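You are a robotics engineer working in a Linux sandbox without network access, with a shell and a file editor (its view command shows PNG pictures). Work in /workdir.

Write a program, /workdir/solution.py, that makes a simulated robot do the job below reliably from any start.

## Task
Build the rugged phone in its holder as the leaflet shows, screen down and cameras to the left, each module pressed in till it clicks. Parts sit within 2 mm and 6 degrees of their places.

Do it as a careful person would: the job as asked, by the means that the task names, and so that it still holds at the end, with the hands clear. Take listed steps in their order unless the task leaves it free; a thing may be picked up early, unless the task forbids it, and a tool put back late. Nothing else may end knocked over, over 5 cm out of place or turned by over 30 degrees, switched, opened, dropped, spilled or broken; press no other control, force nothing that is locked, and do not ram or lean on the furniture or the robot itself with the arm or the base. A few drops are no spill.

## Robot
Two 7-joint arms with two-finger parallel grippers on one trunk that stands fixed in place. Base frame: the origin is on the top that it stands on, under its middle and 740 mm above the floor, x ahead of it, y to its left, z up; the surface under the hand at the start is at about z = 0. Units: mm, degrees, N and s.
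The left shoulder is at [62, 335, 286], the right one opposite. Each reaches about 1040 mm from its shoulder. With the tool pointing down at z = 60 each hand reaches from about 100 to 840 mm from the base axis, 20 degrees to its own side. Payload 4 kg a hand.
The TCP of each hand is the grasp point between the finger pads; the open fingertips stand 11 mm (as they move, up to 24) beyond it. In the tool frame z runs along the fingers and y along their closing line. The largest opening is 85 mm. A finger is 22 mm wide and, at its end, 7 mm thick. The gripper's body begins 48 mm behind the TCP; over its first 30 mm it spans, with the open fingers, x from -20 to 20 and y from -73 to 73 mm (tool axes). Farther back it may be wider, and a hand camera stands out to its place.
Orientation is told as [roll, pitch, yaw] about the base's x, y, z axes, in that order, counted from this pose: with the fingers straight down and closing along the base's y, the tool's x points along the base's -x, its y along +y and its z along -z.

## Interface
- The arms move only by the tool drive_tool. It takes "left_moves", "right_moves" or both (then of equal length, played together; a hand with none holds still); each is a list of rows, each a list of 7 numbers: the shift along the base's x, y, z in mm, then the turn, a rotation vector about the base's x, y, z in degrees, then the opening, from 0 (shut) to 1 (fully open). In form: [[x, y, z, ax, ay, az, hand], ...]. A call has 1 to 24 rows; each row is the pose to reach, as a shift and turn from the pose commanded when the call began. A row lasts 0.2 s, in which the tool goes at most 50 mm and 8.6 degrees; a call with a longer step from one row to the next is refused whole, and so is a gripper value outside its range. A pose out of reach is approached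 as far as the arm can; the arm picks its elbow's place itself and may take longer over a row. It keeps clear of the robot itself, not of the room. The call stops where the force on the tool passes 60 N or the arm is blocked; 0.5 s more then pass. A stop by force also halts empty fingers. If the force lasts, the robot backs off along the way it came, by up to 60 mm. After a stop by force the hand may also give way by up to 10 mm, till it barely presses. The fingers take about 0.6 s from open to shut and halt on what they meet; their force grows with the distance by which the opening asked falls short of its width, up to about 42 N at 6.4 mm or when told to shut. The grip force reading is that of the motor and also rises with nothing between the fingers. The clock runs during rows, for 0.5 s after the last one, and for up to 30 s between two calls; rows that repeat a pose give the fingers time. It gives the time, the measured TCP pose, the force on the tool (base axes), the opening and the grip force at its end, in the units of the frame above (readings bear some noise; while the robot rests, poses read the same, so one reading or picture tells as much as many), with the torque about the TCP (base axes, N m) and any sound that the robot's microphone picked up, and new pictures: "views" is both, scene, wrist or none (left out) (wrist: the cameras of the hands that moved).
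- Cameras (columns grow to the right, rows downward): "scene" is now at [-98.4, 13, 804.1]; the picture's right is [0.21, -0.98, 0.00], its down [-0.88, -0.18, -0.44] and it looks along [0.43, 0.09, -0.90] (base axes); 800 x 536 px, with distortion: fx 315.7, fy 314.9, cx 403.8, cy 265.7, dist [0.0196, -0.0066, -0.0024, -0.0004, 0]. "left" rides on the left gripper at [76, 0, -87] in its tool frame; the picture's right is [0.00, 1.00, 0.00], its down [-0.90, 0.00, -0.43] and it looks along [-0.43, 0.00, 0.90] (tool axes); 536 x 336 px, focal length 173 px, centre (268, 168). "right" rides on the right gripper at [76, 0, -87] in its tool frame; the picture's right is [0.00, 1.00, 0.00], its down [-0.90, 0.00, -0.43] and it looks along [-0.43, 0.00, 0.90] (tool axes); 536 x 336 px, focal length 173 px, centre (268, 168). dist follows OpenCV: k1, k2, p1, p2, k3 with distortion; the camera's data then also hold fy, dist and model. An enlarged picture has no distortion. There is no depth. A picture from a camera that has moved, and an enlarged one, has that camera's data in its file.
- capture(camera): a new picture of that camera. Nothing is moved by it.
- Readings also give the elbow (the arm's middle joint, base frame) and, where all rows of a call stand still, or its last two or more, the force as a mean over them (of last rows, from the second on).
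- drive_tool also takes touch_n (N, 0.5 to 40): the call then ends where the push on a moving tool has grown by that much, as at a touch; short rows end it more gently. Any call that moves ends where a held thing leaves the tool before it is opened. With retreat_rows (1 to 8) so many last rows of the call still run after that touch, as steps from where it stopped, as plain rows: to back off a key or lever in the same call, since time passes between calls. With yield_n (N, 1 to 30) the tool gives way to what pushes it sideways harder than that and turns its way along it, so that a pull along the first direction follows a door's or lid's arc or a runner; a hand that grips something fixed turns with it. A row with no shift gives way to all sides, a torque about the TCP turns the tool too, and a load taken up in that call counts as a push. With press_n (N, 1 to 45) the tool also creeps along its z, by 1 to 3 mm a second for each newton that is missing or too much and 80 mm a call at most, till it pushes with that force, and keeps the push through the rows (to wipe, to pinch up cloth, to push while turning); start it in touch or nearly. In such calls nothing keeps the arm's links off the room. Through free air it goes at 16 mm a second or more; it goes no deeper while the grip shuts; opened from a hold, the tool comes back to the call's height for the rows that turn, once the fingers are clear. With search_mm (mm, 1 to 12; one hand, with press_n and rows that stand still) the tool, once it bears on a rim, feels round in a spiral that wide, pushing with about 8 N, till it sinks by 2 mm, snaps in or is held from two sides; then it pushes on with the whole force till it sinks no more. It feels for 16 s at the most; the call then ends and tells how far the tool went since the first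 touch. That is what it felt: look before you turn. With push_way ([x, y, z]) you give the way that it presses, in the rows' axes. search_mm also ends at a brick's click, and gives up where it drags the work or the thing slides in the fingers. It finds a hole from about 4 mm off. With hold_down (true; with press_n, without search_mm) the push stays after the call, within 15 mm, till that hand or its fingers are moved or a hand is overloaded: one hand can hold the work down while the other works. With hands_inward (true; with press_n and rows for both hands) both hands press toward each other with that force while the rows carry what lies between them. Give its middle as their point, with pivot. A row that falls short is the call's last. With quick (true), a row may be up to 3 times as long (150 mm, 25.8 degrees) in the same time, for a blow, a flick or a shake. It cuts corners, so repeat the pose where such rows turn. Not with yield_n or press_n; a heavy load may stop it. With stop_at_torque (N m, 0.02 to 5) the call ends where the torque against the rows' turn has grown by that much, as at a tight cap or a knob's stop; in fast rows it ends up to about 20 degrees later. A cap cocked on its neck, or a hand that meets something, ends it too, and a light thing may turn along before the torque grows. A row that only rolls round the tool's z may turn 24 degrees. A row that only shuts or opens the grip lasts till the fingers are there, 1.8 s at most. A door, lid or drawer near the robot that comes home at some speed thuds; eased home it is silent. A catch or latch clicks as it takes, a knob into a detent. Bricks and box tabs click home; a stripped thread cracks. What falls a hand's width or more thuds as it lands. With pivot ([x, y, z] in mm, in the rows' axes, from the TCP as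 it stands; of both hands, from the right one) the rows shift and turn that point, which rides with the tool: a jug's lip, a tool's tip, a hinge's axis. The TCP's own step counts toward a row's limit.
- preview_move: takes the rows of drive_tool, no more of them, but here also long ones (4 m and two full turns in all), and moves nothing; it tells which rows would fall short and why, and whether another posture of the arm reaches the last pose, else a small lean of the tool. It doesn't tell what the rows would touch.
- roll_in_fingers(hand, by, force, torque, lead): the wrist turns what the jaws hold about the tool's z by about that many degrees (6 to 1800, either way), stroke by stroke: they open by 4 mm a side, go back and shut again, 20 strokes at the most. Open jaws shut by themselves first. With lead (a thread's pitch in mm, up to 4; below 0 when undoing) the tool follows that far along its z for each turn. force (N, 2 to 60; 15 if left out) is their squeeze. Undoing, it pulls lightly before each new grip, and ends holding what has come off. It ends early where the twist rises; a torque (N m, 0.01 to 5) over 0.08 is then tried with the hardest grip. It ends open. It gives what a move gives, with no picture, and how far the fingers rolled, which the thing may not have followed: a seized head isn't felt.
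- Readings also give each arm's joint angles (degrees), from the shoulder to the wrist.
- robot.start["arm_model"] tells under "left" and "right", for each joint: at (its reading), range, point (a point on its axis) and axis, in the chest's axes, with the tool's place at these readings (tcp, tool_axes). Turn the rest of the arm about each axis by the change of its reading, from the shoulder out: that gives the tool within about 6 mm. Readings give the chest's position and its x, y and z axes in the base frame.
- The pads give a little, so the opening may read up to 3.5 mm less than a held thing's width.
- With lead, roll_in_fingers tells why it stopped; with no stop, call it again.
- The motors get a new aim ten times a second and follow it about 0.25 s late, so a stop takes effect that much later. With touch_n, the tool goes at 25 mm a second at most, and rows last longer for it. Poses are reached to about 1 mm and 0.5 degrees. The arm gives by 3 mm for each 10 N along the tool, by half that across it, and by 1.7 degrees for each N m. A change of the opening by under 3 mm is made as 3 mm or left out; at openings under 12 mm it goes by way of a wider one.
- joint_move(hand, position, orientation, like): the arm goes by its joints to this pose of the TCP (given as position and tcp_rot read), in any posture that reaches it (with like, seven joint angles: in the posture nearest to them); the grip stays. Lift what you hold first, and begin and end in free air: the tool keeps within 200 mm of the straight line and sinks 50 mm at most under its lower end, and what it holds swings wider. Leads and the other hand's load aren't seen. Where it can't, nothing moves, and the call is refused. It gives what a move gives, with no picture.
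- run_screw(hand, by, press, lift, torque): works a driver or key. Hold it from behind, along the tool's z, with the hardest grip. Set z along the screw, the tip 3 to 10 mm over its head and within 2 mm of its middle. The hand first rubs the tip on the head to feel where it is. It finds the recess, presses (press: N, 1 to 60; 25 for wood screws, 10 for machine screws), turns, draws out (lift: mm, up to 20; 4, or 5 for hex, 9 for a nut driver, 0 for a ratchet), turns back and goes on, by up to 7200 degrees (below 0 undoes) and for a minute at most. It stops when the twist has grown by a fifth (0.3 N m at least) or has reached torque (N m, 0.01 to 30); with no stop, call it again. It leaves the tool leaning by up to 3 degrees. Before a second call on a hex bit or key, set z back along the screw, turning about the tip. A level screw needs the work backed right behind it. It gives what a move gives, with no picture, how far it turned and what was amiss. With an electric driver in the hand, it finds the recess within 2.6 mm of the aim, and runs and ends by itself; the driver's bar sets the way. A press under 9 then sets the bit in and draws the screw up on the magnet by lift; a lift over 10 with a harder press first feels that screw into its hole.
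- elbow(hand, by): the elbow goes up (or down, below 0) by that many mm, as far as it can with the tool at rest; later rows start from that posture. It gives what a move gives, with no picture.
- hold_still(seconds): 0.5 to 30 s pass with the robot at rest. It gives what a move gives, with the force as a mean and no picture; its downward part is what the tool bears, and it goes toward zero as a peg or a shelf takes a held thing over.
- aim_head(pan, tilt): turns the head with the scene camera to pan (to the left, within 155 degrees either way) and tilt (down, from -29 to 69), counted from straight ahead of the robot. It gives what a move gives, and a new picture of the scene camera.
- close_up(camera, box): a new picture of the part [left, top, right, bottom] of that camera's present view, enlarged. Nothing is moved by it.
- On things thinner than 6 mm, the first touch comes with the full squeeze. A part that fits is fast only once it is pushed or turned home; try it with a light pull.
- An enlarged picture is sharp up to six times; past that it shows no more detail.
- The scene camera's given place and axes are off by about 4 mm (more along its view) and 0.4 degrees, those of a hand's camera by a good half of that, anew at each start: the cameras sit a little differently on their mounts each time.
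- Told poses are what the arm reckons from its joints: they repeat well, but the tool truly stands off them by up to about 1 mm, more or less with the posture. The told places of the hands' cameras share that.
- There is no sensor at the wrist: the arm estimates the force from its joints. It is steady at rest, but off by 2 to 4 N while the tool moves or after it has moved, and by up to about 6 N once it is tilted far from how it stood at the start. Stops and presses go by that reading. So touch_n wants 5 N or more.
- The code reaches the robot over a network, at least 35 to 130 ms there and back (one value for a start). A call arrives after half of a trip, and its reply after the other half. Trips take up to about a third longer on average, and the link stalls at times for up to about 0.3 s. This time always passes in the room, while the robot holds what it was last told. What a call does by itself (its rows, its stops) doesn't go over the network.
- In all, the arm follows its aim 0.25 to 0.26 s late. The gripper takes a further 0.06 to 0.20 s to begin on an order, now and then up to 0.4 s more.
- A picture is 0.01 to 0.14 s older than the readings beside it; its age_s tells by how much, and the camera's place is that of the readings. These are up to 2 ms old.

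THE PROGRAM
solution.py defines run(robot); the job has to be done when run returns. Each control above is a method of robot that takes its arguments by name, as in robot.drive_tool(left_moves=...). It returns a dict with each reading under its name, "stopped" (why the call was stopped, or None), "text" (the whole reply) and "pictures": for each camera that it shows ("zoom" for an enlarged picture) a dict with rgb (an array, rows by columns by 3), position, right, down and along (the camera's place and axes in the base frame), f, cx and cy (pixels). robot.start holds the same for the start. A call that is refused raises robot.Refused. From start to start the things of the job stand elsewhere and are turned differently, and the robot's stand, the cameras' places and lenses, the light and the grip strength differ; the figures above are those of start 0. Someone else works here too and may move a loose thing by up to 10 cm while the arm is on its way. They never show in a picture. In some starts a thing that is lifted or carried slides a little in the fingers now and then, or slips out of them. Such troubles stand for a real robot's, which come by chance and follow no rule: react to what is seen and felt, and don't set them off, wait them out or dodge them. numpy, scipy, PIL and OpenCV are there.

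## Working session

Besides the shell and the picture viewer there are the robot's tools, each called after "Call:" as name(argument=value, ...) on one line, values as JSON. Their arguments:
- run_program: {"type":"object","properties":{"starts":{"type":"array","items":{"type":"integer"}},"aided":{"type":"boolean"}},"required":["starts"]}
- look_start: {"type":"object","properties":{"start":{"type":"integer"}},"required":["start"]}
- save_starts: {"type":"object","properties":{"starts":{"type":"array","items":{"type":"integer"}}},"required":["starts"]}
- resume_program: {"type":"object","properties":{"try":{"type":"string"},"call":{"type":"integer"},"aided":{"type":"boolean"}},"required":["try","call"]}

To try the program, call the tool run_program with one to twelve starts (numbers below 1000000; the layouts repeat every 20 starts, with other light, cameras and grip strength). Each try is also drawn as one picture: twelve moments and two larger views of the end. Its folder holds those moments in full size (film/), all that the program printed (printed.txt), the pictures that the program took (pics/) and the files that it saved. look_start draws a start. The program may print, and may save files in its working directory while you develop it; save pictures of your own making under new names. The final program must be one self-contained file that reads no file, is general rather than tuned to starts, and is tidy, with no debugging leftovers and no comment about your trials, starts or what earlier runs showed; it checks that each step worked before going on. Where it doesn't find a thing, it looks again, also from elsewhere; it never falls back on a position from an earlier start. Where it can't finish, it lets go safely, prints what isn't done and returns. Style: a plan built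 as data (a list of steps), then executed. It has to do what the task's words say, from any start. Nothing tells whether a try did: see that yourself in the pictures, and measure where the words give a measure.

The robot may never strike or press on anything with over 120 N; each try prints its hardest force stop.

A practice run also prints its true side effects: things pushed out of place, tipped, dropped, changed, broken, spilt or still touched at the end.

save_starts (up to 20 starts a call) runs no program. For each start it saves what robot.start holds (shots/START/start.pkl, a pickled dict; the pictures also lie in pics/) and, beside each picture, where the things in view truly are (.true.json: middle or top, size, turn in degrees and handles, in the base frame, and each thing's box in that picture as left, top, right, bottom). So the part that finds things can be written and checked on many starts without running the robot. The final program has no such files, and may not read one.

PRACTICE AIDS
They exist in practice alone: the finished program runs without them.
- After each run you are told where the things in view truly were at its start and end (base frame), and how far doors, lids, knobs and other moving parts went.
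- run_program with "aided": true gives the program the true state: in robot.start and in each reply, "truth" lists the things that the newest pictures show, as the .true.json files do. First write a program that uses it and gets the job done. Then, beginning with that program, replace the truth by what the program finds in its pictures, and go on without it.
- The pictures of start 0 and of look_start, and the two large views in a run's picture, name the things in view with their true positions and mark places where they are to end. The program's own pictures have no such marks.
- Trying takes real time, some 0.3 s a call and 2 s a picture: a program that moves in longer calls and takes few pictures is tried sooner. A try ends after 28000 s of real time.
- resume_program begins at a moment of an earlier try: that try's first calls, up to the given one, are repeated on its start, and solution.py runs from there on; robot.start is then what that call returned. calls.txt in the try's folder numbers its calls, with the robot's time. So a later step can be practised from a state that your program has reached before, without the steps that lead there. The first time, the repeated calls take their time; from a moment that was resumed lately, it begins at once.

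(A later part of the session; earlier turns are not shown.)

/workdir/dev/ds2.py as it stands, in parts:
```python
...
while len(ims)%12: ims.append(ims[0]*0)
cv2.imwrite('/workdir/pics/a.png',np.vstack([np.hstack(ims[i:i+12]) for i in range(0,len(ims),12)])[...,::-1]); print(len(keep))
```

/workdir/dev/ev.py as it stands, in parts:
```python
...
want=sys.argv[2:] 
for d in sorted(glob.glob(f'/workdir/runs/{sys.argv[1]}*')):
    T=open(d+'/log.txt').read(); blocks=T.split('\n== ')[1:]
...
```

```bash
cd /workdir && sed -n 300,760p src/7_job.py
```

```text
                 + 5 * np.maximum(0, too_far).sum(0))[::4, ::4].ravel()
        return [(points[::4, ::4].reshape(-1, 3)[index], costs[index]) for index in costs.argsort()]

    def laid_back_pose(self, arm, model, near):
        """The hand laid far back, with its fingertips on free ground and nothing in the way behind them."""
        relief, options = self.relief(near, 460.0, 2.0), []
        for (spot, cost), swing in product(self.free_spots(arm, model, near)[:150], range(-60, 61, 30)):
            yaw = np.degrees(np.arctan2(*(spot - arm.shoulder)[1::-1])) + 180 + swing
            pose = tool_pose(spot, yaw, (0, LAID_BACK)) @ Pose((PAD_HALF_WIDTH, 0, -tip_reach(arm.opening)))
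            options.append((0.05 * cost + self.awkwardness(arm, pose)
                            + 10 * max(0, 4 - relief.clearance(pose.apply(HAND_UNDERSIDE))), pose))
        return min(options, key=lambda option: option[0])[1]

    # ---- close looks

    def sunk(self, model, pose):
        """How far the foot of a part would lie inside what is known to be there."""
        return -self.relief(pose.p).clearance(pose.apply(model.footprint(0.3)))

    def explained(self, model, pose, view):
        """What share of the edges that a picture shows at the place of a part belong to known things."""
        plane = pose @ Pose((0, 0, model.level))
        image, _ = top_view([view], plane, model.radius + 4 * model.grain, model.grain)
        shares = share_explained(self.things, view.camera.p, plane, image, model.grain, model.size)
        return shares.flat[shares.size // 2]

    def best_lie(self, step, expected, pose, views):
        """How a part lies, with the merit and the pose: upright if its top shows clearly, else as fits best."""
        def weigh(lie, start):
            merit, found = fit_anyhow(lie.model, start, views)
            if lie.tumbled:
                explained = np.mean([self.explained(lie.model, found, view) for view in views])
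                merit += np.interp(explained, (0, 0.15, 0.55, 1), (0.08, 0, 0, -0.45))
                merit -= 0.03 * max(0, self.sunk(lie.model, found) - 2)
            return merit, found

        fits = {expected: weigh(expected, pose)}
        if expected.tumbled or fits[expected][0] < CLEAR:
            found = {lie: candidates(lie.model, views[:1], pose.p, 7, 1)[0] for lie in step.lies if lie is not expected}
            for lie in sorted(found, key=lambda lie: lie.tumbled - found[lie][0])[:3]:
                fits[lie] = weigh(lie, found[lie][1])
        lie = max(fits, key=lambda lie: fits[lie][0] + (not lie.tumbled and fits[lie][0] >= CLEAR))
        return lie, *fits[lie]

    def glimpse(self, model, view, guess):
        """The score and the rough pose of what looks most like a part near a guess, and the picture."""
        turns = np.linspace(-10, 10, 5) * min(1, 45 / model.radius)
        found = search(model, [view], guess, model.leeway, turns, model.grain)
        if found[0][0] < 0.7:
            found += search_aslant(model, [view], guess, model.leeway, turns, self.things)
        return *best_first(found)[0], view

    def inspect(self, step, lie, grasp, guess):
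        """How and where a loose part lies, from two close looks, and the second of them. The hand ends over it."""
        arm, model, tool = grasp.arm, lie.model, grasp.usual
        least_merit, guess = LIKELY * model.vividness, Pose.level(*guess.p, guess.yaw)
        around = self.relief(guess.p).under(guess.apply(grid(np.arange(-70, 71, 3), 2))).max()
        height = max(guess.p[2] + max(0, grasp.hold.bite - 7), around + model.top - 12) + HOVER
        self.bring(arm, self.vantage(arm, at_height(guess, height + 8) @ tool, guess.p), 0)
        score, pose, first = early = self.glimpse(model, arm.look(step.model.corners(guess, model.leeway)), guess)
        self.log("first", step, arm, [first], pose, score, model=model)
        guess = Pose.level(*pose.p, pose.yaw) if score > least_merit - 0.1 else guess
        arm.stand_at(at_height(guess, height) @ tool, grasp.hold.width + 10)
        views = [first, arm.look(step.model.corners(guess, 14))]
        if score < 0.7:
            score, pose, first = best_first([early, self.glimpse(model, views[1], guess)])[0]
        if score < 0.3:
            raise Missing("it is not where it was seen")
        lie, merit, pose = self.best_lie(step, lie, pose, views if first is views[0] else views[::-1])
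        self.log("second", step, arm, views, pose, merit, step.lies.index(lie) if lie.tumbled else 0, model=lie.model)
        if merit < least_merit:
            raise Missing("what lies there is something else")
        if model.size < 60 and not lie.tumbled and merit < SURE and self.sunk(lie.model, pose) > 2.8:
            raise Missing("what lies there is part of something else")
        pose = self.grounded(step, lie, pose, views[1])
        return lie, pose if lie.tumbled else best_yaw(lie.model, pose, views[1]), views[1]

    def is_on_stand(self, step, pose, leeway=4.0):
        """Whether a part lies level where the survey saw it, and within some leeway of the height assumed there."""
        if step.part not in self.stands:
            return False
        x, y, z = pose.p - self.stands[step.part].p
        return np.hypot(x, y) < 6 and abs(z) < leeway and pose.tilt < 5

    def grounded(self, step, lie, pose, view):
        """A measured pose, made exact where the part lies flat on something known.

        A stand that seems low tells of a hand that is higher than it reads, and has to go deeper.
        """
        model = lie.model
        if not lie.tumbled and self.is_on_stand(step, pose):
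            foot = self.stands[step.part].p[2]
            self.stands[step.part] = levelled(pose, (0, 0, model.level), view, foot)
            return up(self.stands[step.part], np.clip(0.7 * (pose.p[2] - foot) - 0.3, -min(foot, 1.3), 0))
        if not lie.tumbled and self.is_on_stand(step, pose, leeway=np.inf):
            del self.stands[step.part]
        if np.radians(pose.tilt) * model.radius > 0.8:
            return pose
        heights = self.relief(pose.p).under(pose.apply(model.footprint()))
        foot = heights[np.abs(heights - pose.p[2]).argmin()]
        flat = -2 < foot - pose.p[2] < (5 if lie.tumbled else 2)
        return levelled(pose, (0, 0, model.level), view, foot if flat else pose.p[2])

    def sight_phone(self, step, grasp):
        """Measures the phone in the posture in which the part will be set down, and tells whether that worked."""
        arm, phone = grasp.arm, Model(self.built)
        tool = up(self.seat_of(step), HOVER) @ grasp.usual
        outline = self.phone.apply([(80 * i, 35 * j, z) for i in SIGNS for j in SIGNS for z in (0, 14)])
        self.bring(arm, self.vantage(arm, up(tool, 6), self.seat_of(step).p), 0)
        views = [arm.look(outline)]
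        arm.stand_at(tool, FULL_OPENING)
        views.append(arm.look(outline))
        pose = self.phone
        if self.holder is None:
            found = search(MODELS["holder"], views[:1], up(pose, -BED_HEIGHT), 12, np.linspace(-4, 4, 9), 1)
            pose = up(found[0][1], BED_HEIGHT)
        pose, _ = fit_level(phone, pose, views[0], 3, (1, 1, 0.6, 0.3, 0.3, 1))
        pose, support = fit_height(phone, pose, views, 2, (1, 1, 1, 0.3, 0.3, 1))
        self.log("phone", step, arm, views, pose, support, model=phone)
        pose = levelled(pose, step.seat, views[0], BED_HEIGHT)
        if support < DOUBTFUL or phone.gap(pose, self.holder or pose) > HOLDER_PLAY:
            return False
        self.holder, self.phone = self.holder or pose, pose
        return True

    def log(self, *args, **more):
        pass


# ---------------------------------------------------------------- fitting a part

ATTEMPTS, TOUCHES = 20, 5
LEAST_BITE = 1.5
STROKES = ((4.5, 10), (4.5, 11), (6, 13), (8, 16), (11, 20))     # of the fingers' middle, from the part's middle
RELEASE_HEIGHT, PROUD = 1.5, 1.0
ON_SEAT, NEAR_SEAT = 1.3, 5.0
FLAT, ASKEW = 0.9, 3.5
PRESS_STRIDE, PRESS_DEPTH = 3.0, 34.0     # of the aim; the arm gives by about this much
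PRESS_LIMIT = 53.0


class Fitting:
    """The work on one step of the plan."""

    def __init__(self, table, step):
        self.table, self.step = table, step
        self.lie, self.guess = step.lies[0], table.places.pop(step.part, None)
        self.last_seen = self.sightings = None
        self.grasp = self.sighted = self.held = None
        self.failed, self.vain_looks, self.touches = [], [], 0

    @property
    def arm(self):
        return self.grasp.arm

    @property
    def model(self):
        return self.lie.model

    @property
    def seat(self):
        return self.table.seat_of(self.step)

    def carry_out(self):
        for _ in range(ATTEMPTS):
            try:
                self.free_hand()
                part = self.find()
                if not self.lie.tumbled:
                    return self.fit(part)
                self.guess = None
                self.turn_over(part)
            except Missing:
                raise
            except Trouble as trouble:
                print(f"{self.step.title}: {trouble}")
        self.free_hand()
        raise Trouble("it could not be fitted")

    def find(self):
        """The pose of the part, wherever it has got to."""
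        while True:
            if self.guess is None:
                self.sightings = self.sightings or self.table.sightings(self.step, self.last_seen)
                self.lie, self.guess = next(self.sightings, (None, None))
                if self.guess is None:
                    raise Missing("it is not to be seen")
            place = self.guess.p
            try:
                with self.blaming_the_grasp():
                    return self.locate()
            except Missing as trouble:
                print(f"{self.step.title}: {trouble}")
                self.vain_looks.append((place, self.grasp))
                self.guess = None

    def fit(self, part):
        if self.model.gap(part, self.seat) > NEAR_SEAT or part.tilt > 15 or self.touches >= TOUCHES:
            self.touches = 0
            with self.blaming_the_grasp():
                self.pick(part)
                self.place()
            part = self.look_at_seat()
        while self.touches < TOUCHES:
            self.touches += 1
            if not self.is_on_seat(part):
                self.nudge(part)
            elif self.press():
                self.table.built += moved(self.model.faces, self.step.seat)
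                return
            part = self.look_again()
        raise Trouble("it does not go into its seat")

    def turn_over(self, part):
        """Gives a tumbled part a quarter turn on free ground, by laying the hand back with it."""
        arm = self.arm
        with self.blaming_the_grasp():
            self.pick(part)
            laid_back = self.table.laid_back_pose(arm, self.model, part.p)
            self.carry_over(tool_pose(laid_back.p, yaw_and_lean(laid_back)[0]) @ self.held)
            load = np.vstack([self.model.corners(self.held), finger_soles(arm.opening, arm.opening + 5)])
            release = up(laid_back, RELEASE_HEIGHT - self.table.relief(laid_back.p).clearance(laid_back.apply(load)))
            arm.go(arm.within_reach(up(release, 14)))
            arm.go(arm.within_reach(release), touch_n=12)
        self.table.log("turned", self.step, arm, extra=(arm.pose @ self.held @ self.model.own, self.grasp.pitch, arm.pose))
        self.let_go(arm.pose @ self.held)
        self.guess = None

    @contextmanager
    def blaming_the_grasp(self):
        """Makes another grasp likelier next time, unless the part was missing or has only slipped."""
        try:
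            yield
        except Trouble as trouble:
            if not isinstance(trouble, Missing) and (self.held is None or self.arm.holds(self.grasp.hold.width)):
                self.failed.append(self.grasp)
            raise

    def sight_phone(self, part):
        """Measures the phone for this grasp. Where the part hides it, the last measurement stands."""
        if self.table.sight_phone(self.step, self.grasp):
            self.sighted = self.grasp.way
        elif np.linalg.norm((part.p - self.table.phone.p)[:2]) > self.model.radius:
            raise Trouble("the phone does not look as it should")

    def locate(self):
        """Chooses a grasp, and measures the phone and the part with the hand turned that way."""
        table, step = self.table, self.step
        part, sure_of_top, self.guess = table.like_phone(self.model, self.guess), False, None
        shunned = self.failed + [grasp for place, grasp in self.vain_looks if np.linalg.norm(place - part.p) < 20]
        self.grasp = table.best_grasp(step, self.lie, part, shunned, self.sighted)
        for _ in range(5):
            way, expected = self.grasp.way, self.lie
            if way != self.sighted and not expected.tumbled:
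                self.sight_phone(part)
            self.lie, part, view = table.inspect(step, expected, self.grasp, part)
            if self.lie is not expected:
                part = table.like_phone(self.model, part)
            elif expected.may_face_away and not sure_of_top:
                sure_of_top = True
                top = fit_level(step.model, part @ self.model.own, view, 0.9, (1, 1, 1, 3, 3, 3))[1]
                table.log("top", step, self.arm, [view], part @ self.model.own, top)
                if top < CLEAR:
                    part, way = part @ Pose.level(0, 0, 0, 180), None
            self.guess, self.last_seen = part, part.p
            self.grasp = table.best_grasp(step, self.lie, part, shunned, way)
            if self.grasp.way == way:
                return part
        raise Trouble("there is no clear way to take it")

    # ---- from where it lies to its seat

    def pick(self, part):
        """Grips the part. The fingers close the last bit gently, or they may ride up over a thin one."""
        arm, hold, opening = self.arm, self.grasp.hold, self.grasp.opening
        hemmed_in = self.grasp.bite < LEAST_BITE and self.model.gap(part, self.seat) > NEAR_SEAT
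        hard_to_take = len(self.failed) % 3 == 2 and not self.table.is_on_stand(self.step, part)
        if hemmed_in or hard_to_take:
            self.draw_clear(part)
            raise Trouble("it had to be drawn into the open")
        tool = part @ self.grasp.tool
        room = self.table.relief(part.p).clearance(tool.apply(finger_soles(hold.width, opening)))
        tool = up(tool, max(0, 1.3 - room))
        above = tool.shifted(part.R[:, 2] * (self.model.top + 5))
        arm.go(arm.within_reach(at_height(above, max(above.p[2], arm.aim.p[2]))), opening)
        arm.go(arm.within_reach(above))
        arm.go(tool, touch_n=12)
        arm.settle(tool)
        if np.linalg.norm(arm.pose.p - tool.p) > 2:
            raise Trouble("the hand does not get down to it")
        if opening > hold.width + NEARLY_SHUT + 3:
            arm.set_opening(hold.width + NEARLY_SHUT)
        if room < 1.3:
            arm.rest_on_ground(3.2)
        arm.set_opening(hold.width - SQUEEZE)
        self.table.log("gripped", self.step, arm, extra=(part.inverse() @ arm.pose, hold.closing, self.grasp.pitch, opening))
        if not arm.holds(hold.width):
            raise Trouble("the fingers missed it")
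        held = arm.pose.inverse() @ part
        roll = np.degrees(np.arcsin(held.R[1, 2]))
        self.held, self.sightings = Pose(held.p, turn((-roll, 0, 0)) @ held.R), None

    def stroke(self, start, end, depth):
        """Takes the part along under a light touch of the shut fingertips."""
        arm = self.arm
        arm.go(arm.within_reach(up(start, 12)), 0)
        arm.go(up(start, -depth), stride=4)
        arm.go(up(end, -depth), stride=0.8)
        arm.go(arm.within_reach(up(end, 12)), stride=5)

    def draw_clear(self, part):
        """Strokes the part away from what hems it in. On the table it follows only about half of each stroke."""
        arm, bearing = self.arm, self.table.way_out(self.model, part, self.grasp)
        way, top = turn((0, 0, bearing))[:, 0], part.apply((0, 0, self.model.top))
        tools = [tool_pose(top + (0, 0, tip_reach(0)), bearing + 90 * side) for side in SIGNS]
        tool = arm.within_reach(min(tools, key=lambda pose: self.table.awkwardness(arm, pose)))
        self.table.bring(arm, up(tool, 30), 0)
        self.table.log("drag", self.step, arm, extra=(bearing, self.grasp.bite, tool))
        for start, end in STROKES:
            self.stroke(tool.shifted(start * way), tool.shifted(end * way), 1.5)
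        self.guess = part.shifted(0.5 * STROKES[-1][1] * way)

    def carry_over(self, place):
        self.arm.follow(self.table.low_path(self.arm, self.model, self.held, place))

    def look_in_hand(self):
        """Measures the part between the fingers. Returns how far it has moved there."""
        arm, before = self.arm, self.held
        if not arm.holds(self.grasp.hold.width):
            raise Trouble("it slipped out of the fingers")
        view = arm.look(self.model.corners(arm.pose @ before, 10))
        held, support = fit_in_hand(self.model, before, view, self.grasp.pinch)
        self.table.log("in hand", self.step, arm, [view], view.tool @ held, support, before.inverse() @ held)
        if support < DOUBTFUL:
            raise Trouble("it cannot be made out between the fingers")
        self.held = held
        return np.linalg.norm(self.model.corners(held) - self.model.corners(before), axis=1).mean()

    def over(self, place, height):
        """The tool's pose for holding the part over a place."""
        return self.arm.within_reach(up(place, height) @ self.held.inverse())

    def lowest_over(self, place):
        """The lowest pose over a place at which the fingers can open."""
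        width = self.grasp.hold.width
        soles = self.over(place, 0).apply(finger_soles(width, width + 5))
        return self.over(place, max(RELEASE_HEIGHT, 0.4 - self.table.relief(place.p).clearance(soles)))

    def place(self):
        """Takes the part over its seat, sees how it sits in the fingers, and lets go just above the seat."""
        arm = self.arm
        self.carry_over(self.seat)
        self.look_in_hand()
        for _ in range(4):
            release = self.lowest_over(self.seat)
            arm.go(at_height(release, max(arm.aim.p[2], release.p[2] + 5)), stride=10)
            arm.go(up(release, 5), stride=8)
            arm.go(release, stride=2.5)
            arm.settle(release)
            self.table.log("down", self.step, arm, extra=(release.inverse() @ arm.pose, release.p[2] - self.over(self.seat, 0).p[2]))
            if self.look_in_hand() < 0.7:
                break
            arm.go(up(arm.aim, 6))
        self.let_go(self.seat)

    def let_go(self, place):
        self.arm.set_opening(self.grasp.hold.width + 5)
        self.held, self.guess, self.last_seen = None, place, place.p
        self.arm.go(self.arm.within_reach(up(self.arm.aim, HOVER - 2)), stride=8)

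    def set_down(self, place):
        """Brings the held part down on a place, and tells whether that worked."""
        try:
            if np.linalg.norm(((self.arm.pose @ self.held).p - place.p)[:2]) > CARRY_STRIDE:
                self.carry_over(place)
            self.arm.go(self.lowest_over(place), touch_n=10)
            return True
        except Trouble as trouble:
            print(f"{self.step.title}: {trouble}")
            return False

    def free_hand(self):
        """After a trouble, sets down what is still held and lifts the hand clear."""
        if self.grasp is None:
            return
        arm = self.arm
        if self.held is not None:
            part = arm.pose @ self.held
            below = np.r_[part.p[:2], self.table.relief(part.p).under(part.apply(self.model.footprint())).max()]
            for spot in (self.table.free_spots(arm, self.model, part.p)[0][0], below):
                if arm.holds(self.grasp.hold.width) and self.set_down(Pose.level(*spot, part.yaw)):
                    break
            if arm.holds(self.grasp.hold.width):
                return self.let_go(arm.pose @ self.held)
        if self.held is not None:
            self.held, self.guess, self.last_seen = None, None, (arm.pose @ self.held).p
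        if arm.opening_aim > 0:
            arm.set_opening(max(arm.opening, self.grasp.hold.width + 3.5))
        arm.go(arm.within_reach(at_height(arm.aim, max(arm.aim.p[2], 85))), stride=10)

    # ---- on the seat

    def look_at_seat(self):
        """The pose of the part on its seat, or on the rim round it."""
        model, middle = self.model, (0, 0, self.model.level)
        view = self.arm.look(model.corners(self.seat, 6))
        resting = up(self.seat, PROUD if self.step.clicks else 0)
        pose, support = fit_level(model, resting, view, 4.5, (1, 1, 0.4, 2, 2, 3))
        pose = best_yaw(model, slid_to_height(pose, middle, view, resting.p[2] + model.level), view)
        self.table.log("seated", self.step, self.arm, [view], pose, support, self.seat.inverse() @ pose)
        if merit_of(model, pose, [view], support) < DOUBTFUL or model.gap(pose, self.seat) > NEAR_SEAT:
            raise Trouble("it has not landed on its seat")
        return pose

    def look_again(self):
        self.arm.stand_at(up(self.touching(self.seat), HOVER), 30)
        return self.look_at_seat()

    def is_on_seat(self, part):
        """Whether the part lies well enough to be pressed. With each touch a little less is asked."""
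        amiss = max(self.model.gap(part, self.seat) / ON_SEAT, abs(wrap(part.yaw - self.seat.yaw)) / ASKEW)
        return self.arm.clicked or amiss < 1 + 0.15 * (self.touches - 1)

    def touching(self, part):
        """The tool with its shut fingertips on the point that is pressed."""
        poses = [Pose.level(*part.p, part.yaw) @ self.step.touch.tool(flip) for flip in (0, 180)]
        return self.arm.within_reach(min(poses, key=lambda pose: self.table.awkwardness(self.arm, pose)
                                         - 10 * pose.R[:, 0] @ self.arm.aim.R[:, 0]))

    def nudge(self, part):
        """Drags the part from the rim onto its seat."""
        start = self.touching(part)
        end = at_height(self.seat, part.p[2]) @ Pose.level(*part.p, part.yaw).inverse() @ start
        self.stroke(start, end, 2.5)

    def press(self):
        """Presses the part harder and harder, and tells whether it clicked or, if it has no catch, lies flat.

        The press goes on past the click, further with each touch: a part that is not quite home springs out again.
        """
        arm, touch = self.arm, self.touching(self.seat)
        arm.go(arm.within_reach(up(touch, 12)), 0)
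        arm.go(up(touch, 3))
        depth, strides_left = (PRESS_STRIDE, 2 * self.touches - 1) if self.step.clicks else (2 * PRESS_STRIDE, 0)
        while depth < PRESS_DEPTH:
            arm.drive([up(touch, -depth)] * 2)
            self.table.log("press", self.step, arm, extra=(touch.inverse() @ arm.pose, arm.push))
            if not strides_left or arm.push > PRESS_LIMIT:
                break
            depth += PRESS_STRIDE * (1 if arm.push < PRESS_LIMIT - 8 else 0.4)
            strides_left -= arm.clicked
        arm.go(arm.within_reach(up(touch, 12)), stride=5)
        return arm.clicked if self.step.clicks else self.look_again().tilt < FLAT


def run(robot):
    arms, to_do = [Arm(robot, side) for side in ("left", "right")], list(PLAN)
    table = Table(arms)
    try:
        for arm in arms:
            arm.park()
```

```bash
cd /workdir && cat > dev/pm.py <<'E'
import sys, cv2, numpy as np, glob
d=glob.glob(f"/workdir/runs/{sys.argv[1]}*")[0]; S=int(sys.argv[2]); ims=[]
for n in sys.argv[3:]:
    im=cv2.imread(glob.glob(f"{d}/pics/{int(n):03d}_*.png")[0]); k=S/max(im.shape[:2])
    im=cv2.resize(im,None,fx=k,fy=k,interpolation=cv2.INTER_AREA); c=np.zeros((S,S,3),np.uint8); c[:im.shape[0],:im.shape[1]]=im[:S,:S]
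    cv2.putText(c,n,(4,18),0,0.6,(0,255,255),2); ims.append((c,im.shape[0]))
h=max(i[1] for i in ims); ims=[i[0][:h] for i in ims]
W=max(1,1500//S)
while len(ims)%W: ims.append(np.zeros_like(ims[0]))
cv2.imwrite("/workdir/pics/a.png",np.vstack([np.hstack(ims[i:i+W]) for i in range(0,len(ims),W)]))
E
python dev/pm.py 072_start149 500 84 91 128 140 143 166 175 178 189 192 210 213
```

```text
(no output)
```

View /workdir/pics/a.png

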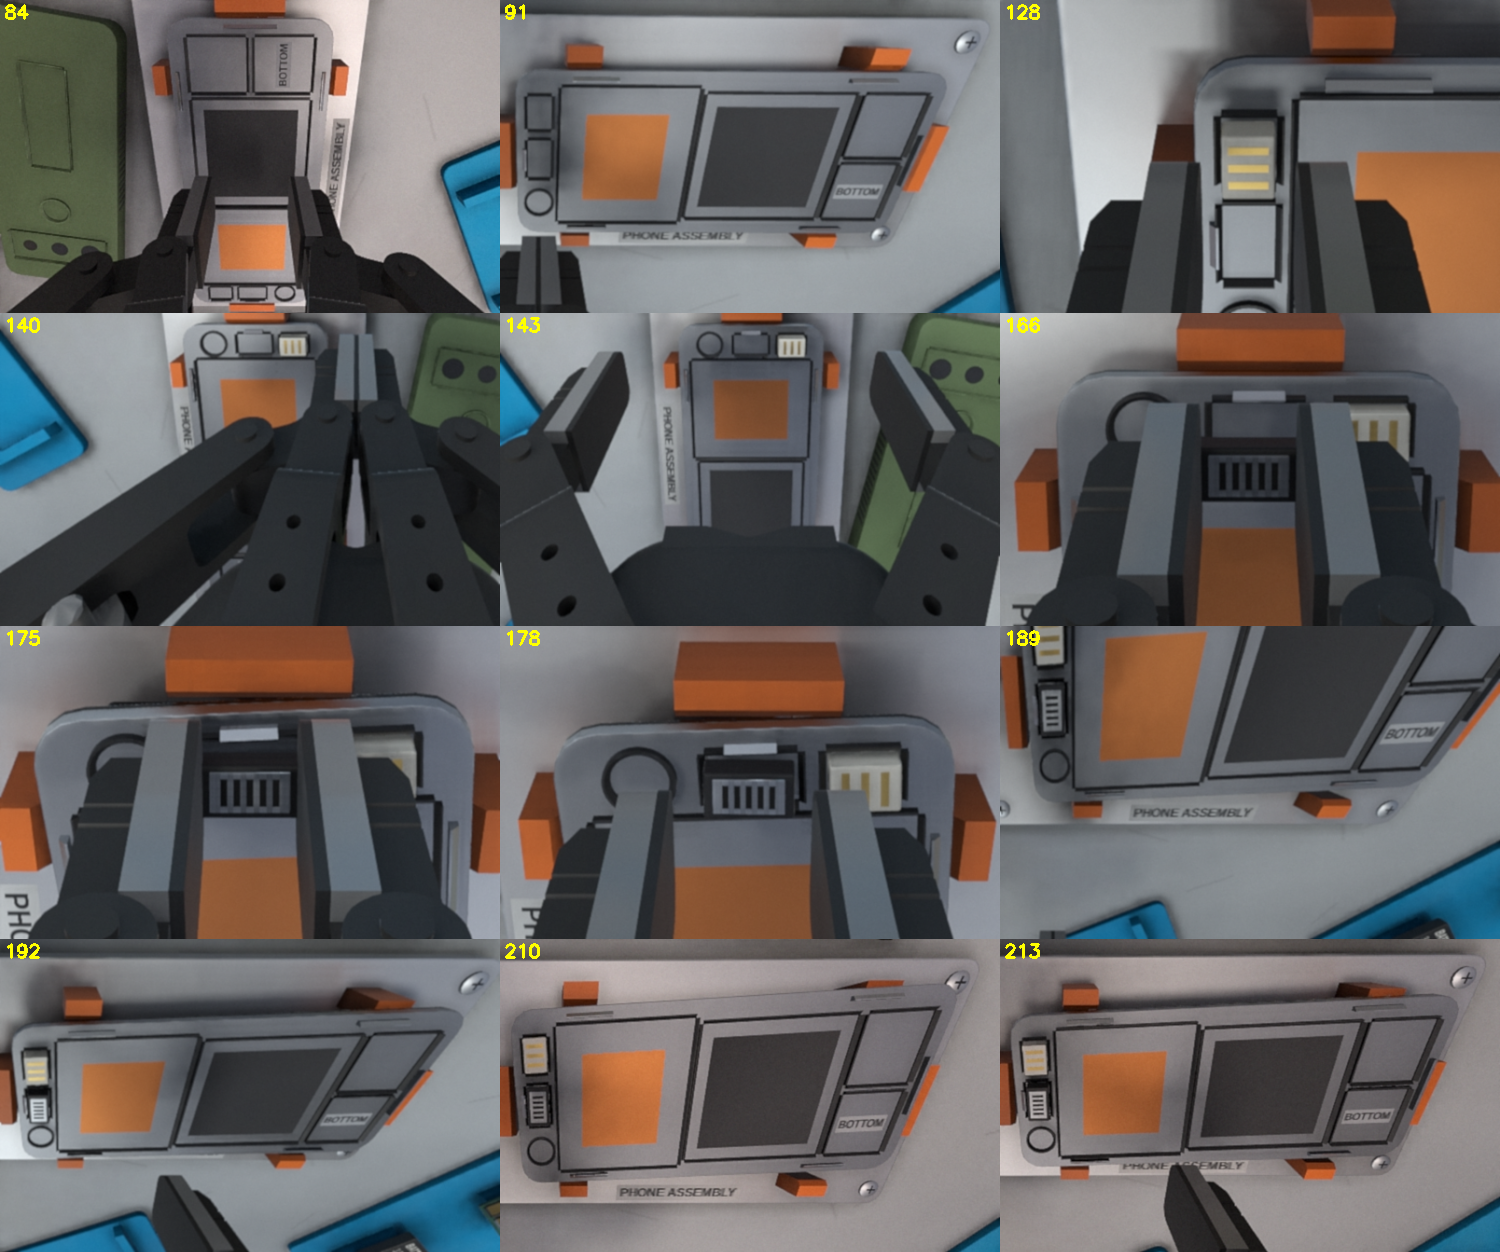

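```bash
cd /workdir && sed -n 1,300p src/7_job.py
```

```text
# ---------------------------------------------------------------- the table

TABLE_CENTRE, TABLE_REACH = np.array([300.0, 90.0]), np.array([300.0, 600.0])
WORK_WIDTH = 500.0      # to either side of the holder; beyond it the table ends and furniture may stand
HOLDER_PLAY = 3.0       # how far the phone may seem to lie from where the holder was first measured
WIDE_TILE, FINE_TILE = (600, 800), (150, 250)
SURVEY_ROUNDS = ((20, 0.5), (0, 0.75), (0, 0.55), (0, 0.3))     # least size, least score
HOVER, STEP_BACK, LAID_BACK = 18.0, 45.0, 62.0
PITCHES = (0, -4, 4, -8, 8, -13, 13, -18, 18, -24, 24, -30, 30)
CARRY_CLEARANCE, CARRY_MARGIN, CARRY_STRIDE, CARRY_CLIMB = 9.0, 8.0, 12.0, 8.0
SURE, CLEAR, LIKELY, DOUBTFUL = 0.74, 0.66, 0.6, 0.52     # how well a fit agrees with the pictures
HAND_UNDERSIDE = np.array([(x, y, z) for x, back in ((-21, range(-48, -80, -6)), (-45, range(-80, -200, -6)))
                           for y in range(-54, 55, 6) for z in back])


class Missing(Trouble):
    """A part is not where it was thought to be."""


def stepped_back(pose):
    """The tool drawn back so that its camera is nearly over what was under the fingers."""
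    offset = pose.R @ (76, 0, -111) * (1, 1, 0)
    return pose.shifted(-offset * max(0.4, 1 - 31 / np.linalg.norm(offset)))


@dataclass(frozen=True)
class Grasp:
    """A hand on a loose part."""
    arm: Arm
    hold: Hold
    flip: float
    pitch: float
    tool: Pose = None       # in the frame of the part
    opening: float = 0.0    # on the way down
    bite: float = 0.0       # how far down its sides the fingertips can get

    @property
    def way(self):
        return self.arm, self.hold, self.flip

    @property
    def usual(self):
        return self.hold.tool(self.flip, self.pitch)

    @property
    def pinch(self):
        """The middle of the grip at the fingertips, in the tool frame."""
        return self.usual.inverse().apply((*self.hold.at, self.hold.top - self.hold.bite))


class Table:
    """What is known of the things on the table, and how to get at them."""

    def __init__(self, arms):
        self.arms = arms
        self.columns = np.array([arm.shoulder[:2] for arm in arms] + [(0, 0)])
        self.mats, self.stands, self.places = [], {}, {}
        self.holder, self.phone, self.built = None, Pose((*TABLE_CENTRE, 0)), []

    @property
    def things(self):
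        """Everything that is known to stand on the table, as poses with faces."""
        return [*[(pose, [face]) for pose, face in self.mats],
                *[(pose, stand_faces(name)) for name, pose in self.stands.items()],
                (self.phone, self.built),
                *[(pose, FACES[name]) for name, pose in self.places.items()]]

    def seat_of(self, step):
        return self.phone @ Pose(step.seat)

    def relief(self, centre, reach=130.0, step=0.25):
        return Relief(self.things, centre, reach, step)

    def like_phone(self, model, pose):
        """Of the poses in which a part looks the same, the one that is turned most like the phone."""
        return pose @ Pose.level(0, 0, 0, wrap(pose.yaw - self.phone.yaw, model.symmetry) + self.phone.yaw - pose.yaw)

    # ---- finding things

    def nearest_arm(self, point):
        return min(self.arms, key=lambda arm: np.linalg.norm(arm.shoulder[:2] - point[:2]))

    def is_taken(self, point):
        """Whether a loose thing is known to lie there."""
        return any(np.all(np.abs(pose.inverse().apply(point)[:2]) < MODELS[name].half)
                   for name, pose in self.places.items())

    def beyond_work(self, points):
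        return np.abs(points[..., 1] - self.phone.p[1]) - WORK_WIDTH

    def is_clear_of_leaflets(self, point):
        u, v, _ = self.phone.inverse().apply(point)
        return v < 130 - 0.15 * abs(u)

    def hits(self, models, areas, foot, may_lean=False):
        """The places that look like these models, the likeliest first. An area is pictures, centre and reach."""
        found = [(score, key, pose) for key, model in models.items() for views, centre, reach in areas
                 for score, pose in candidates(model, views, np.r_[centre, foot], reach, 6, self.things, may_lean)]
        return best_first(hit for hit in found if hit[0] > 0.3 and self.beyond_work(hit[2].p) < 0)

    def note(self, names, areas, foot):
        """Notes where these things lie: first the large and the plain ones, then the rest in the places left."""
        for least_size, least_score in SURVEY_ROUNDS:
            models = {name: MODELS[name] for name in names
                      if name not in self.places and MODELS[name].size > least_size}
            for score, name, pose in self.hits(models, areas, foot):
                if score > least_score and name not in self.places and not self.is_taken(pose.p):
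                    self.places[name] = pose

    def halves(self, tile, radius=PARKING_RADIUS):
        """Each half of the table, as its arm sees it from high up."""
        for arm in self.arms:
            arm.park(radius)
        reach = TABLE_REACH * (1, 0.62)
        centres = [TABLE_CENTRE + (0, np.sign(arm.shoulder[1])) * (TABLE_REACH - reach) for arm in self.arms]
        return [(arm.scan(centre, reach, tile), centre, reach) for arm, centre in zip(self.arms, centres)]

    def find_holder(self):
        for tile, radius in ((WIDE_TILE, PARKING_RADIUS), (FINE_TILE, PARKING_RADIUS + 90)):
            for _, _, holder in self.hits({"holder": MODELS["holder"]}, self.halves(tile, radius), 0):
                self.phone = Pose.level(*holder.p[:2], BED_HEIGHT, wrap(holder.yaw + 90, 180) - 90)
                self.built = moved(FACES["holder"], (0, 0, -BED_HEIGHT))
                return
        raise Trouble("the holder is not to be seen")

    def survey(self, steps, radius=PARKING_RADIUS):
        """Finds the mats, and the parts for these steps, afresh."""
        names, halves = [step.part for step in steps], self.halves(WIDE_TILE, radius)
        stands, self.mats, self.stands, self.places = self.stands, [], {}, {}
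        self.note([name for name in names if name == "frame"], halves, STAND_HEIGHT)
        self.note([name for name in names if name == "cover"], halves, 0)
        self.mats = blue_mats([view for views, *_ in halves for view in views], TABLE_CENTRE, TABLE_REACH)
        boxes = [(pose.p[:2], np.abs(pose.R[:2, :2]) @ face.half) for pose, face in self.mats]
        areas = [(self.nearest_arm(centre).scan(centre, reach, FINE_TILE), centre, reach) for centre, reach in boxes]
        self.note([name for name in names if name not in ("frame", "cover")], areas, STAND_HEIGHT)
        self.stands = {**self.places, **stands}

    def bring(self, arm, pose, opening):
        """Takes an empty hand to a pose, with the other arm out of the way."""
        for other in self.arms:
            if other is not arm:
                other.park()
        if np.linalg.norm(arm.aim.p - pose.p) > 1.5 * STEP_BACK or (arm.aim.R.T @ pose.R)[0, 0] < 0.9:
            arm.travel(arm.within_reach(at_height(pose, max(pose.p[2], TRAVEL_HEIGHT))))
        arm.stand_at(pose, opening)

    def look_down_on(self, point, height, reach, choice):
        """Pictures of what is round a point, from the easiest of many vantages or from a later choice."""
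        vantages = [(arm, stepped_back(tool_pose((*point[:2], height), yaw)))
                    for arm in self.arms for yaw in range(0, 360, 30)]
        arm, vantage = sorted(vantages, key=lambda option: self.awkwardness(*option))[choice]
        self.bring(arm, vantage, FULL_OPENING)
        return [(arm.scan(point[:2], np.full(2, reach), reach), point[:2], np.full(2, reach))]

    def likeliest(self, step, areas, foot, least_score):
        """The likeliest places of a part in these areas, each with the way it seems to lie."""
        hits, found = self.hits({lie: lie.model for lie in step.lies}, areas, foot, may_lean=True), []
        for score, lie, pose in sorted(hits, key=lambda hit: 0.1 * hit[1].tumbled - hit[0]):
            if score > least_score and all(np.linalg.norm(pose.p - other.p) > 9 for _, other in found):
                found.append((lie, pose))
        return [(lie, pose) for lie, pose in found if self.is_clear_of_leaflets(pose.p) or foot > 1][:4]

    def sightings(self, step, near):
        """Where a part may be: close to where it last was, further round, anywhere, and so again from elsewhere."""
        if near is not None and np.linalg.norm((near - self.seat_of(step).p)[:2]) < 30:
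            yield step.lies[0], up(self.seat_of(step), PROUD)
        for choice, radius, least_score in ((0, PARKING_RADIUS, 0.45), (4, PARKING_RADIUS + 90, 0.33)):
            for height, reach in ((170, 65.0), (300, 120.0)) if near is not None else ():
                with suppress(Trouble):
                    ground = np.median(self.relief(near, 40.0, 2.0).map)
                    areas = self.look_down_on(near, height, reach, choice)
                    yield from self.likeliest(step, areas, ground, least_score * step.model.vividness)
            self.survey(PLAN[PLAN.index(step):], radius)
            if step.part in self.places:
                yield step.lies[0], self.places.pop(step.part)
            yield from self.likeliest(step, self.halves(FINE_TILE, radius), 0, least_score)

    # ---- choosing a hand

    def awkwardness(self, arm, pose):
        """How much a pose leans, strains the wrist, or nears the robot's columns, the table and the leaflet."""
        reached = arm.within_reach(pose)
        lean = np.linalg.norm(turn_vector(reached.R.T @ pose.R))
        radius, _, _, twist = arm.polar(reached)[:4]
        hand = reached.apply([(95, 0, -87), *[(30 * i, 65 * j, -60) for i in SIGNS for j in SIGNS]])
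        body = reached.apply([(0, 0, -100), (0, 0, -WRIST_BEHIND_TCP)])
        links = np.linspace(arm.shoulder, arm.shoulder + arm.wrist(reached), 12)
        to_mast = np.linalg.norm(links[:, :2], axis=1).min()
        behind = self.phone.inverse().apply(hand)[:, 1].max()
        return (5 * lean + abs(radius - 430) / 50 + abs(twist - 180) / 60 + max(0, abs(twist - 180) - 135)
                + 3 * max(0, 84 - self.to_columns(hand).min()) + 3 * max(0, 122 - self.to_columns(body).min())
                + 3 * max(0, 150 - self.to_other_arm(arm, body).min()) + 3 * max(0, 100 - to_mast)
                + 2 * max(0, 42 - hand[:, 2].min()) + max(0, behind - 130) + 3 * max(0, self.beyond_work(body).max()))

    def to_columns(self, points):
        return np.linalg.norm(points[..., None, :2] - self.columns, axis=-1).min(-1)

    def to_other_arm(self, arm, points):
        other, = (other for other in self.arms if other is not arm)
        return np.linalg.norm(points[..., :2] - other.shoulder[:2], axis=-1)

    def vantage(self, arm, tool, spot):
        """Where to look from on the way to a pose: from another angle, best with the camera over the spot."""
        back = stepped_back(tool)
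        others = [mean_pose([back, back, tool]), *[tool.shifted(side * STEP_BACK * tool.R[:, 1]) for side in SIGNS]]

        def cost(pose):
            first, second = (arm.within_reach(end) @ arm.mount for end in (pose, tool))
            apart = angle_between(first.p - tool.p, second.p - tool.p)
            off_centre = angle_between(first.R[:, 2], spot - first.p)
            return (self.awkwardness(arm, pose) + 25 * (pose is not back) + 25 * max(0, 13 - apart)
                    + 10 * max(0, off_centre - 33))

        return min([back, *others], key=cost)

    def best_grasp(self, step, lie, part, failed, favourite=None):
        """The grasp that gets the fingertips well down the part's sides, in an easy posture at both ends."""
        goal = at_height(part, 2 * BED_HEIGHT) if lie.tumbled else self.seat_of(step)
        round_part, round_goal = self.relief(part.p), self.relief(goal.p)

        def strain(grasp):
            ends = [pose @ grasp.usual for pose in (part, goal)]
            return (sum(self.awkwardness(grasp.arm, end)
                        + min(10, 0.5 * self.awkwardness(grasp.arm, stepped_back(up(end, HOVER)))) for end in ends)
                    + 1.2 * abs(grasp.pitch - lie.pitch) + 20 * (grasp.hold is not lie.holds[0])
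                    - 10 * (grasp.way == favourite)
                    + sum(10 * (grasp.hold is other.hold) + 20 * (grasp.way == other.way) for other in failed))

        grasps = [Grasp(*choice) for choice in product(self.arms, lie.holds, lie.flips, PITCHES)]
        best, least = None, np.inf
        for base, grasp in sorted(zip(map(strain, grasps), grasps), key=lambda option: option[0]):
            hold, usual = grasp.hold, grasp.arm.within_reach(part @ grasp.usual)
            along = np.cross(usual.R[:, 1], -part.R[:, 2])
            for gap in (10, 6, 3.5) if base < least else ():
                soles = finger_soles(hold.width, hold.width + gap)
                for offset in (0, -3, 3, -6, 6, -9, 9, -12, 12) if abs(grasp.pitch) < 10 else (0, -2, 2):
                    tool = usual.shifted(offset * along)
                    rise = max(0, -round_part.clearance(tool.apply(soles)))
                    tool = part.inverse() @ up(tool, rise)
                    fall = max(1.1, -round_goal.clearance((goal @ tool).apply(soles)))
                    lack = max(0, 3.5 - (hold.bite - rise))
                    cost = base + 25 * lack + 3 * rise + 2 * fall + 0.08 * offset ** 2 + 50 / gap
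                    if cost < least:
                        best, least = replace(grasp, tool=tool, opening=hold.width + gap, bite=hold.bite - rise), cost
        return best

    def way_out(self, model, part, grasp):
        """The bearing along which a part that is hemmed in soonest has room for itself and for the fingers."""
        relief = self.relief(part.p, model.radius + 80, 1.0)
        rooms = (part.apply(grid(np.linspace(-1, 1, 21), 2) * np.r_[model.half + 12, 0]),
                 (part @ grasp.usual).apply(finger_soles(grasp.hold.width, grasp.hold.width + 10)))

        def crowding(bearing):
            shifts = np.arange(0, 25, 5)[:, None] * turn((0, 0, bearing))[:, 0]
            return sum(np.maximum(relief.under(room + shift) - room[:, 2], 0).mean()
                       for room, shift in product(rooms, shifts))

        return min(range(0, 360, 15), key=crowding)

    # ---- carrying

    def way_over_flat_ground(self, arm, model, start, end):
        """A way for a held part that keeps clear of edges and other things, so that a slip does little harm."""
        relief = self.relief((start + end) / 2, np.abs(end - start).max() / 2 + 100, 4.0)
        wrists = relief.points - start + arm.wrist(arm.aim)
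        behind = self.phone.inverse().apply(relief.points)[..., 1]
        costs = (1 + 0.4 * np.minimum(relief.within(min(model.radius, 30) + 6, cv2.MORPH_GRADIENT), 10)
                 + 0.08 * (relief.within(28, cv2.MORPH_DILATE) - relief.map) + 0.3 * beyond_reach(wrists)
                 + 0.01 * np.maximum(0, 190 - self.to_columns(relief.points)) ** 2 + 0.2 * np.maximum(0, behind - 45)
                 + np.maximum(0, 165 - self.to_other_arm(arm, wrists + arm.shoulder)))
        return relief.cheapest_way(costs, start, end)

    def low_path(self, arm, model, held, place):
        """The tool's poses that lift a held part and take it over a place, never higher than it has to be."""
        start = arm.aim @ held
        way = self.way_over_flat_ground(arm, model, start.p, place.p)
        count = int(np.linalg.norm(np.diff(way, axis=0), axis=1).sum() / CARRY_STRIDE) + 1
        turns = arm.path_to(place @ held.inverse(), np.inf, count)
        parts = [Pose((*point, place.p[2] + CARRY_CLEARANCE), pose.R @ held.R)
                 for pose, point in zip(turns, spaced_evenly(way, len(turns)))]
        poses = [arm.aim] + [arm.within_reach(part @ held.inverse()) for part in parts]
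        relief = self.relief((start.p + place.p) / 2, np.abs(place.p - start.p).max() / 2 + 200, 1.0)
        relief.map = relief.within(CARRY_MARGIN, cv2.MORPH_DILATE)
        load = np.vstack([held.apply(model.footprint()), finger_soles(arm.opening, arm.opening)])
        heights = np.array([pose.p[2] + CARRY_CLEARANCE - relief.clearance(pose.apply(load)) for pose in poses])
        heights[0] = max(heights[0], arm.aim.p[2] + CARRY_CLEARANCE)
        rows = np.arange(len(poses))
        heights = np.max(heights - CARRY_CLIMB * np.abs(rows - rows[:, None]), axis=1)
        poses = [at_height(pose, height) for pose, height in zip(poses, heights)]
        return arm.path_to(poses[0], CARRY_CLIMB) + poses

    def free_spots(self, arm, model, near):
        """Flat places with room for a part and the fingers, the best first, and what each costs."""
        relief = self.relief(near, 260.0, 4.0)
        points = relief.points
        wrists = points + (0, 0, WRIST_BEHIND_TCP + 25) - arm.shoulder
        too_far = (np.abs(np.linalg.norm(wrists, axis=2) - 470) - 150, 190 - self.to_columns(points),
                   self.phone.inverse().apply(points)[..., 1] - 20, self.beyond_work(points) + 40)
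        costs = (np.linalg.norm(points - near, axis=2) + 200 * relief.within(model.radius + 30, cv2.MORPH_GRADIENT)
                 + 5 * np.maximum(0, too_far).sum(0))[::4, ::4].ravel()
```

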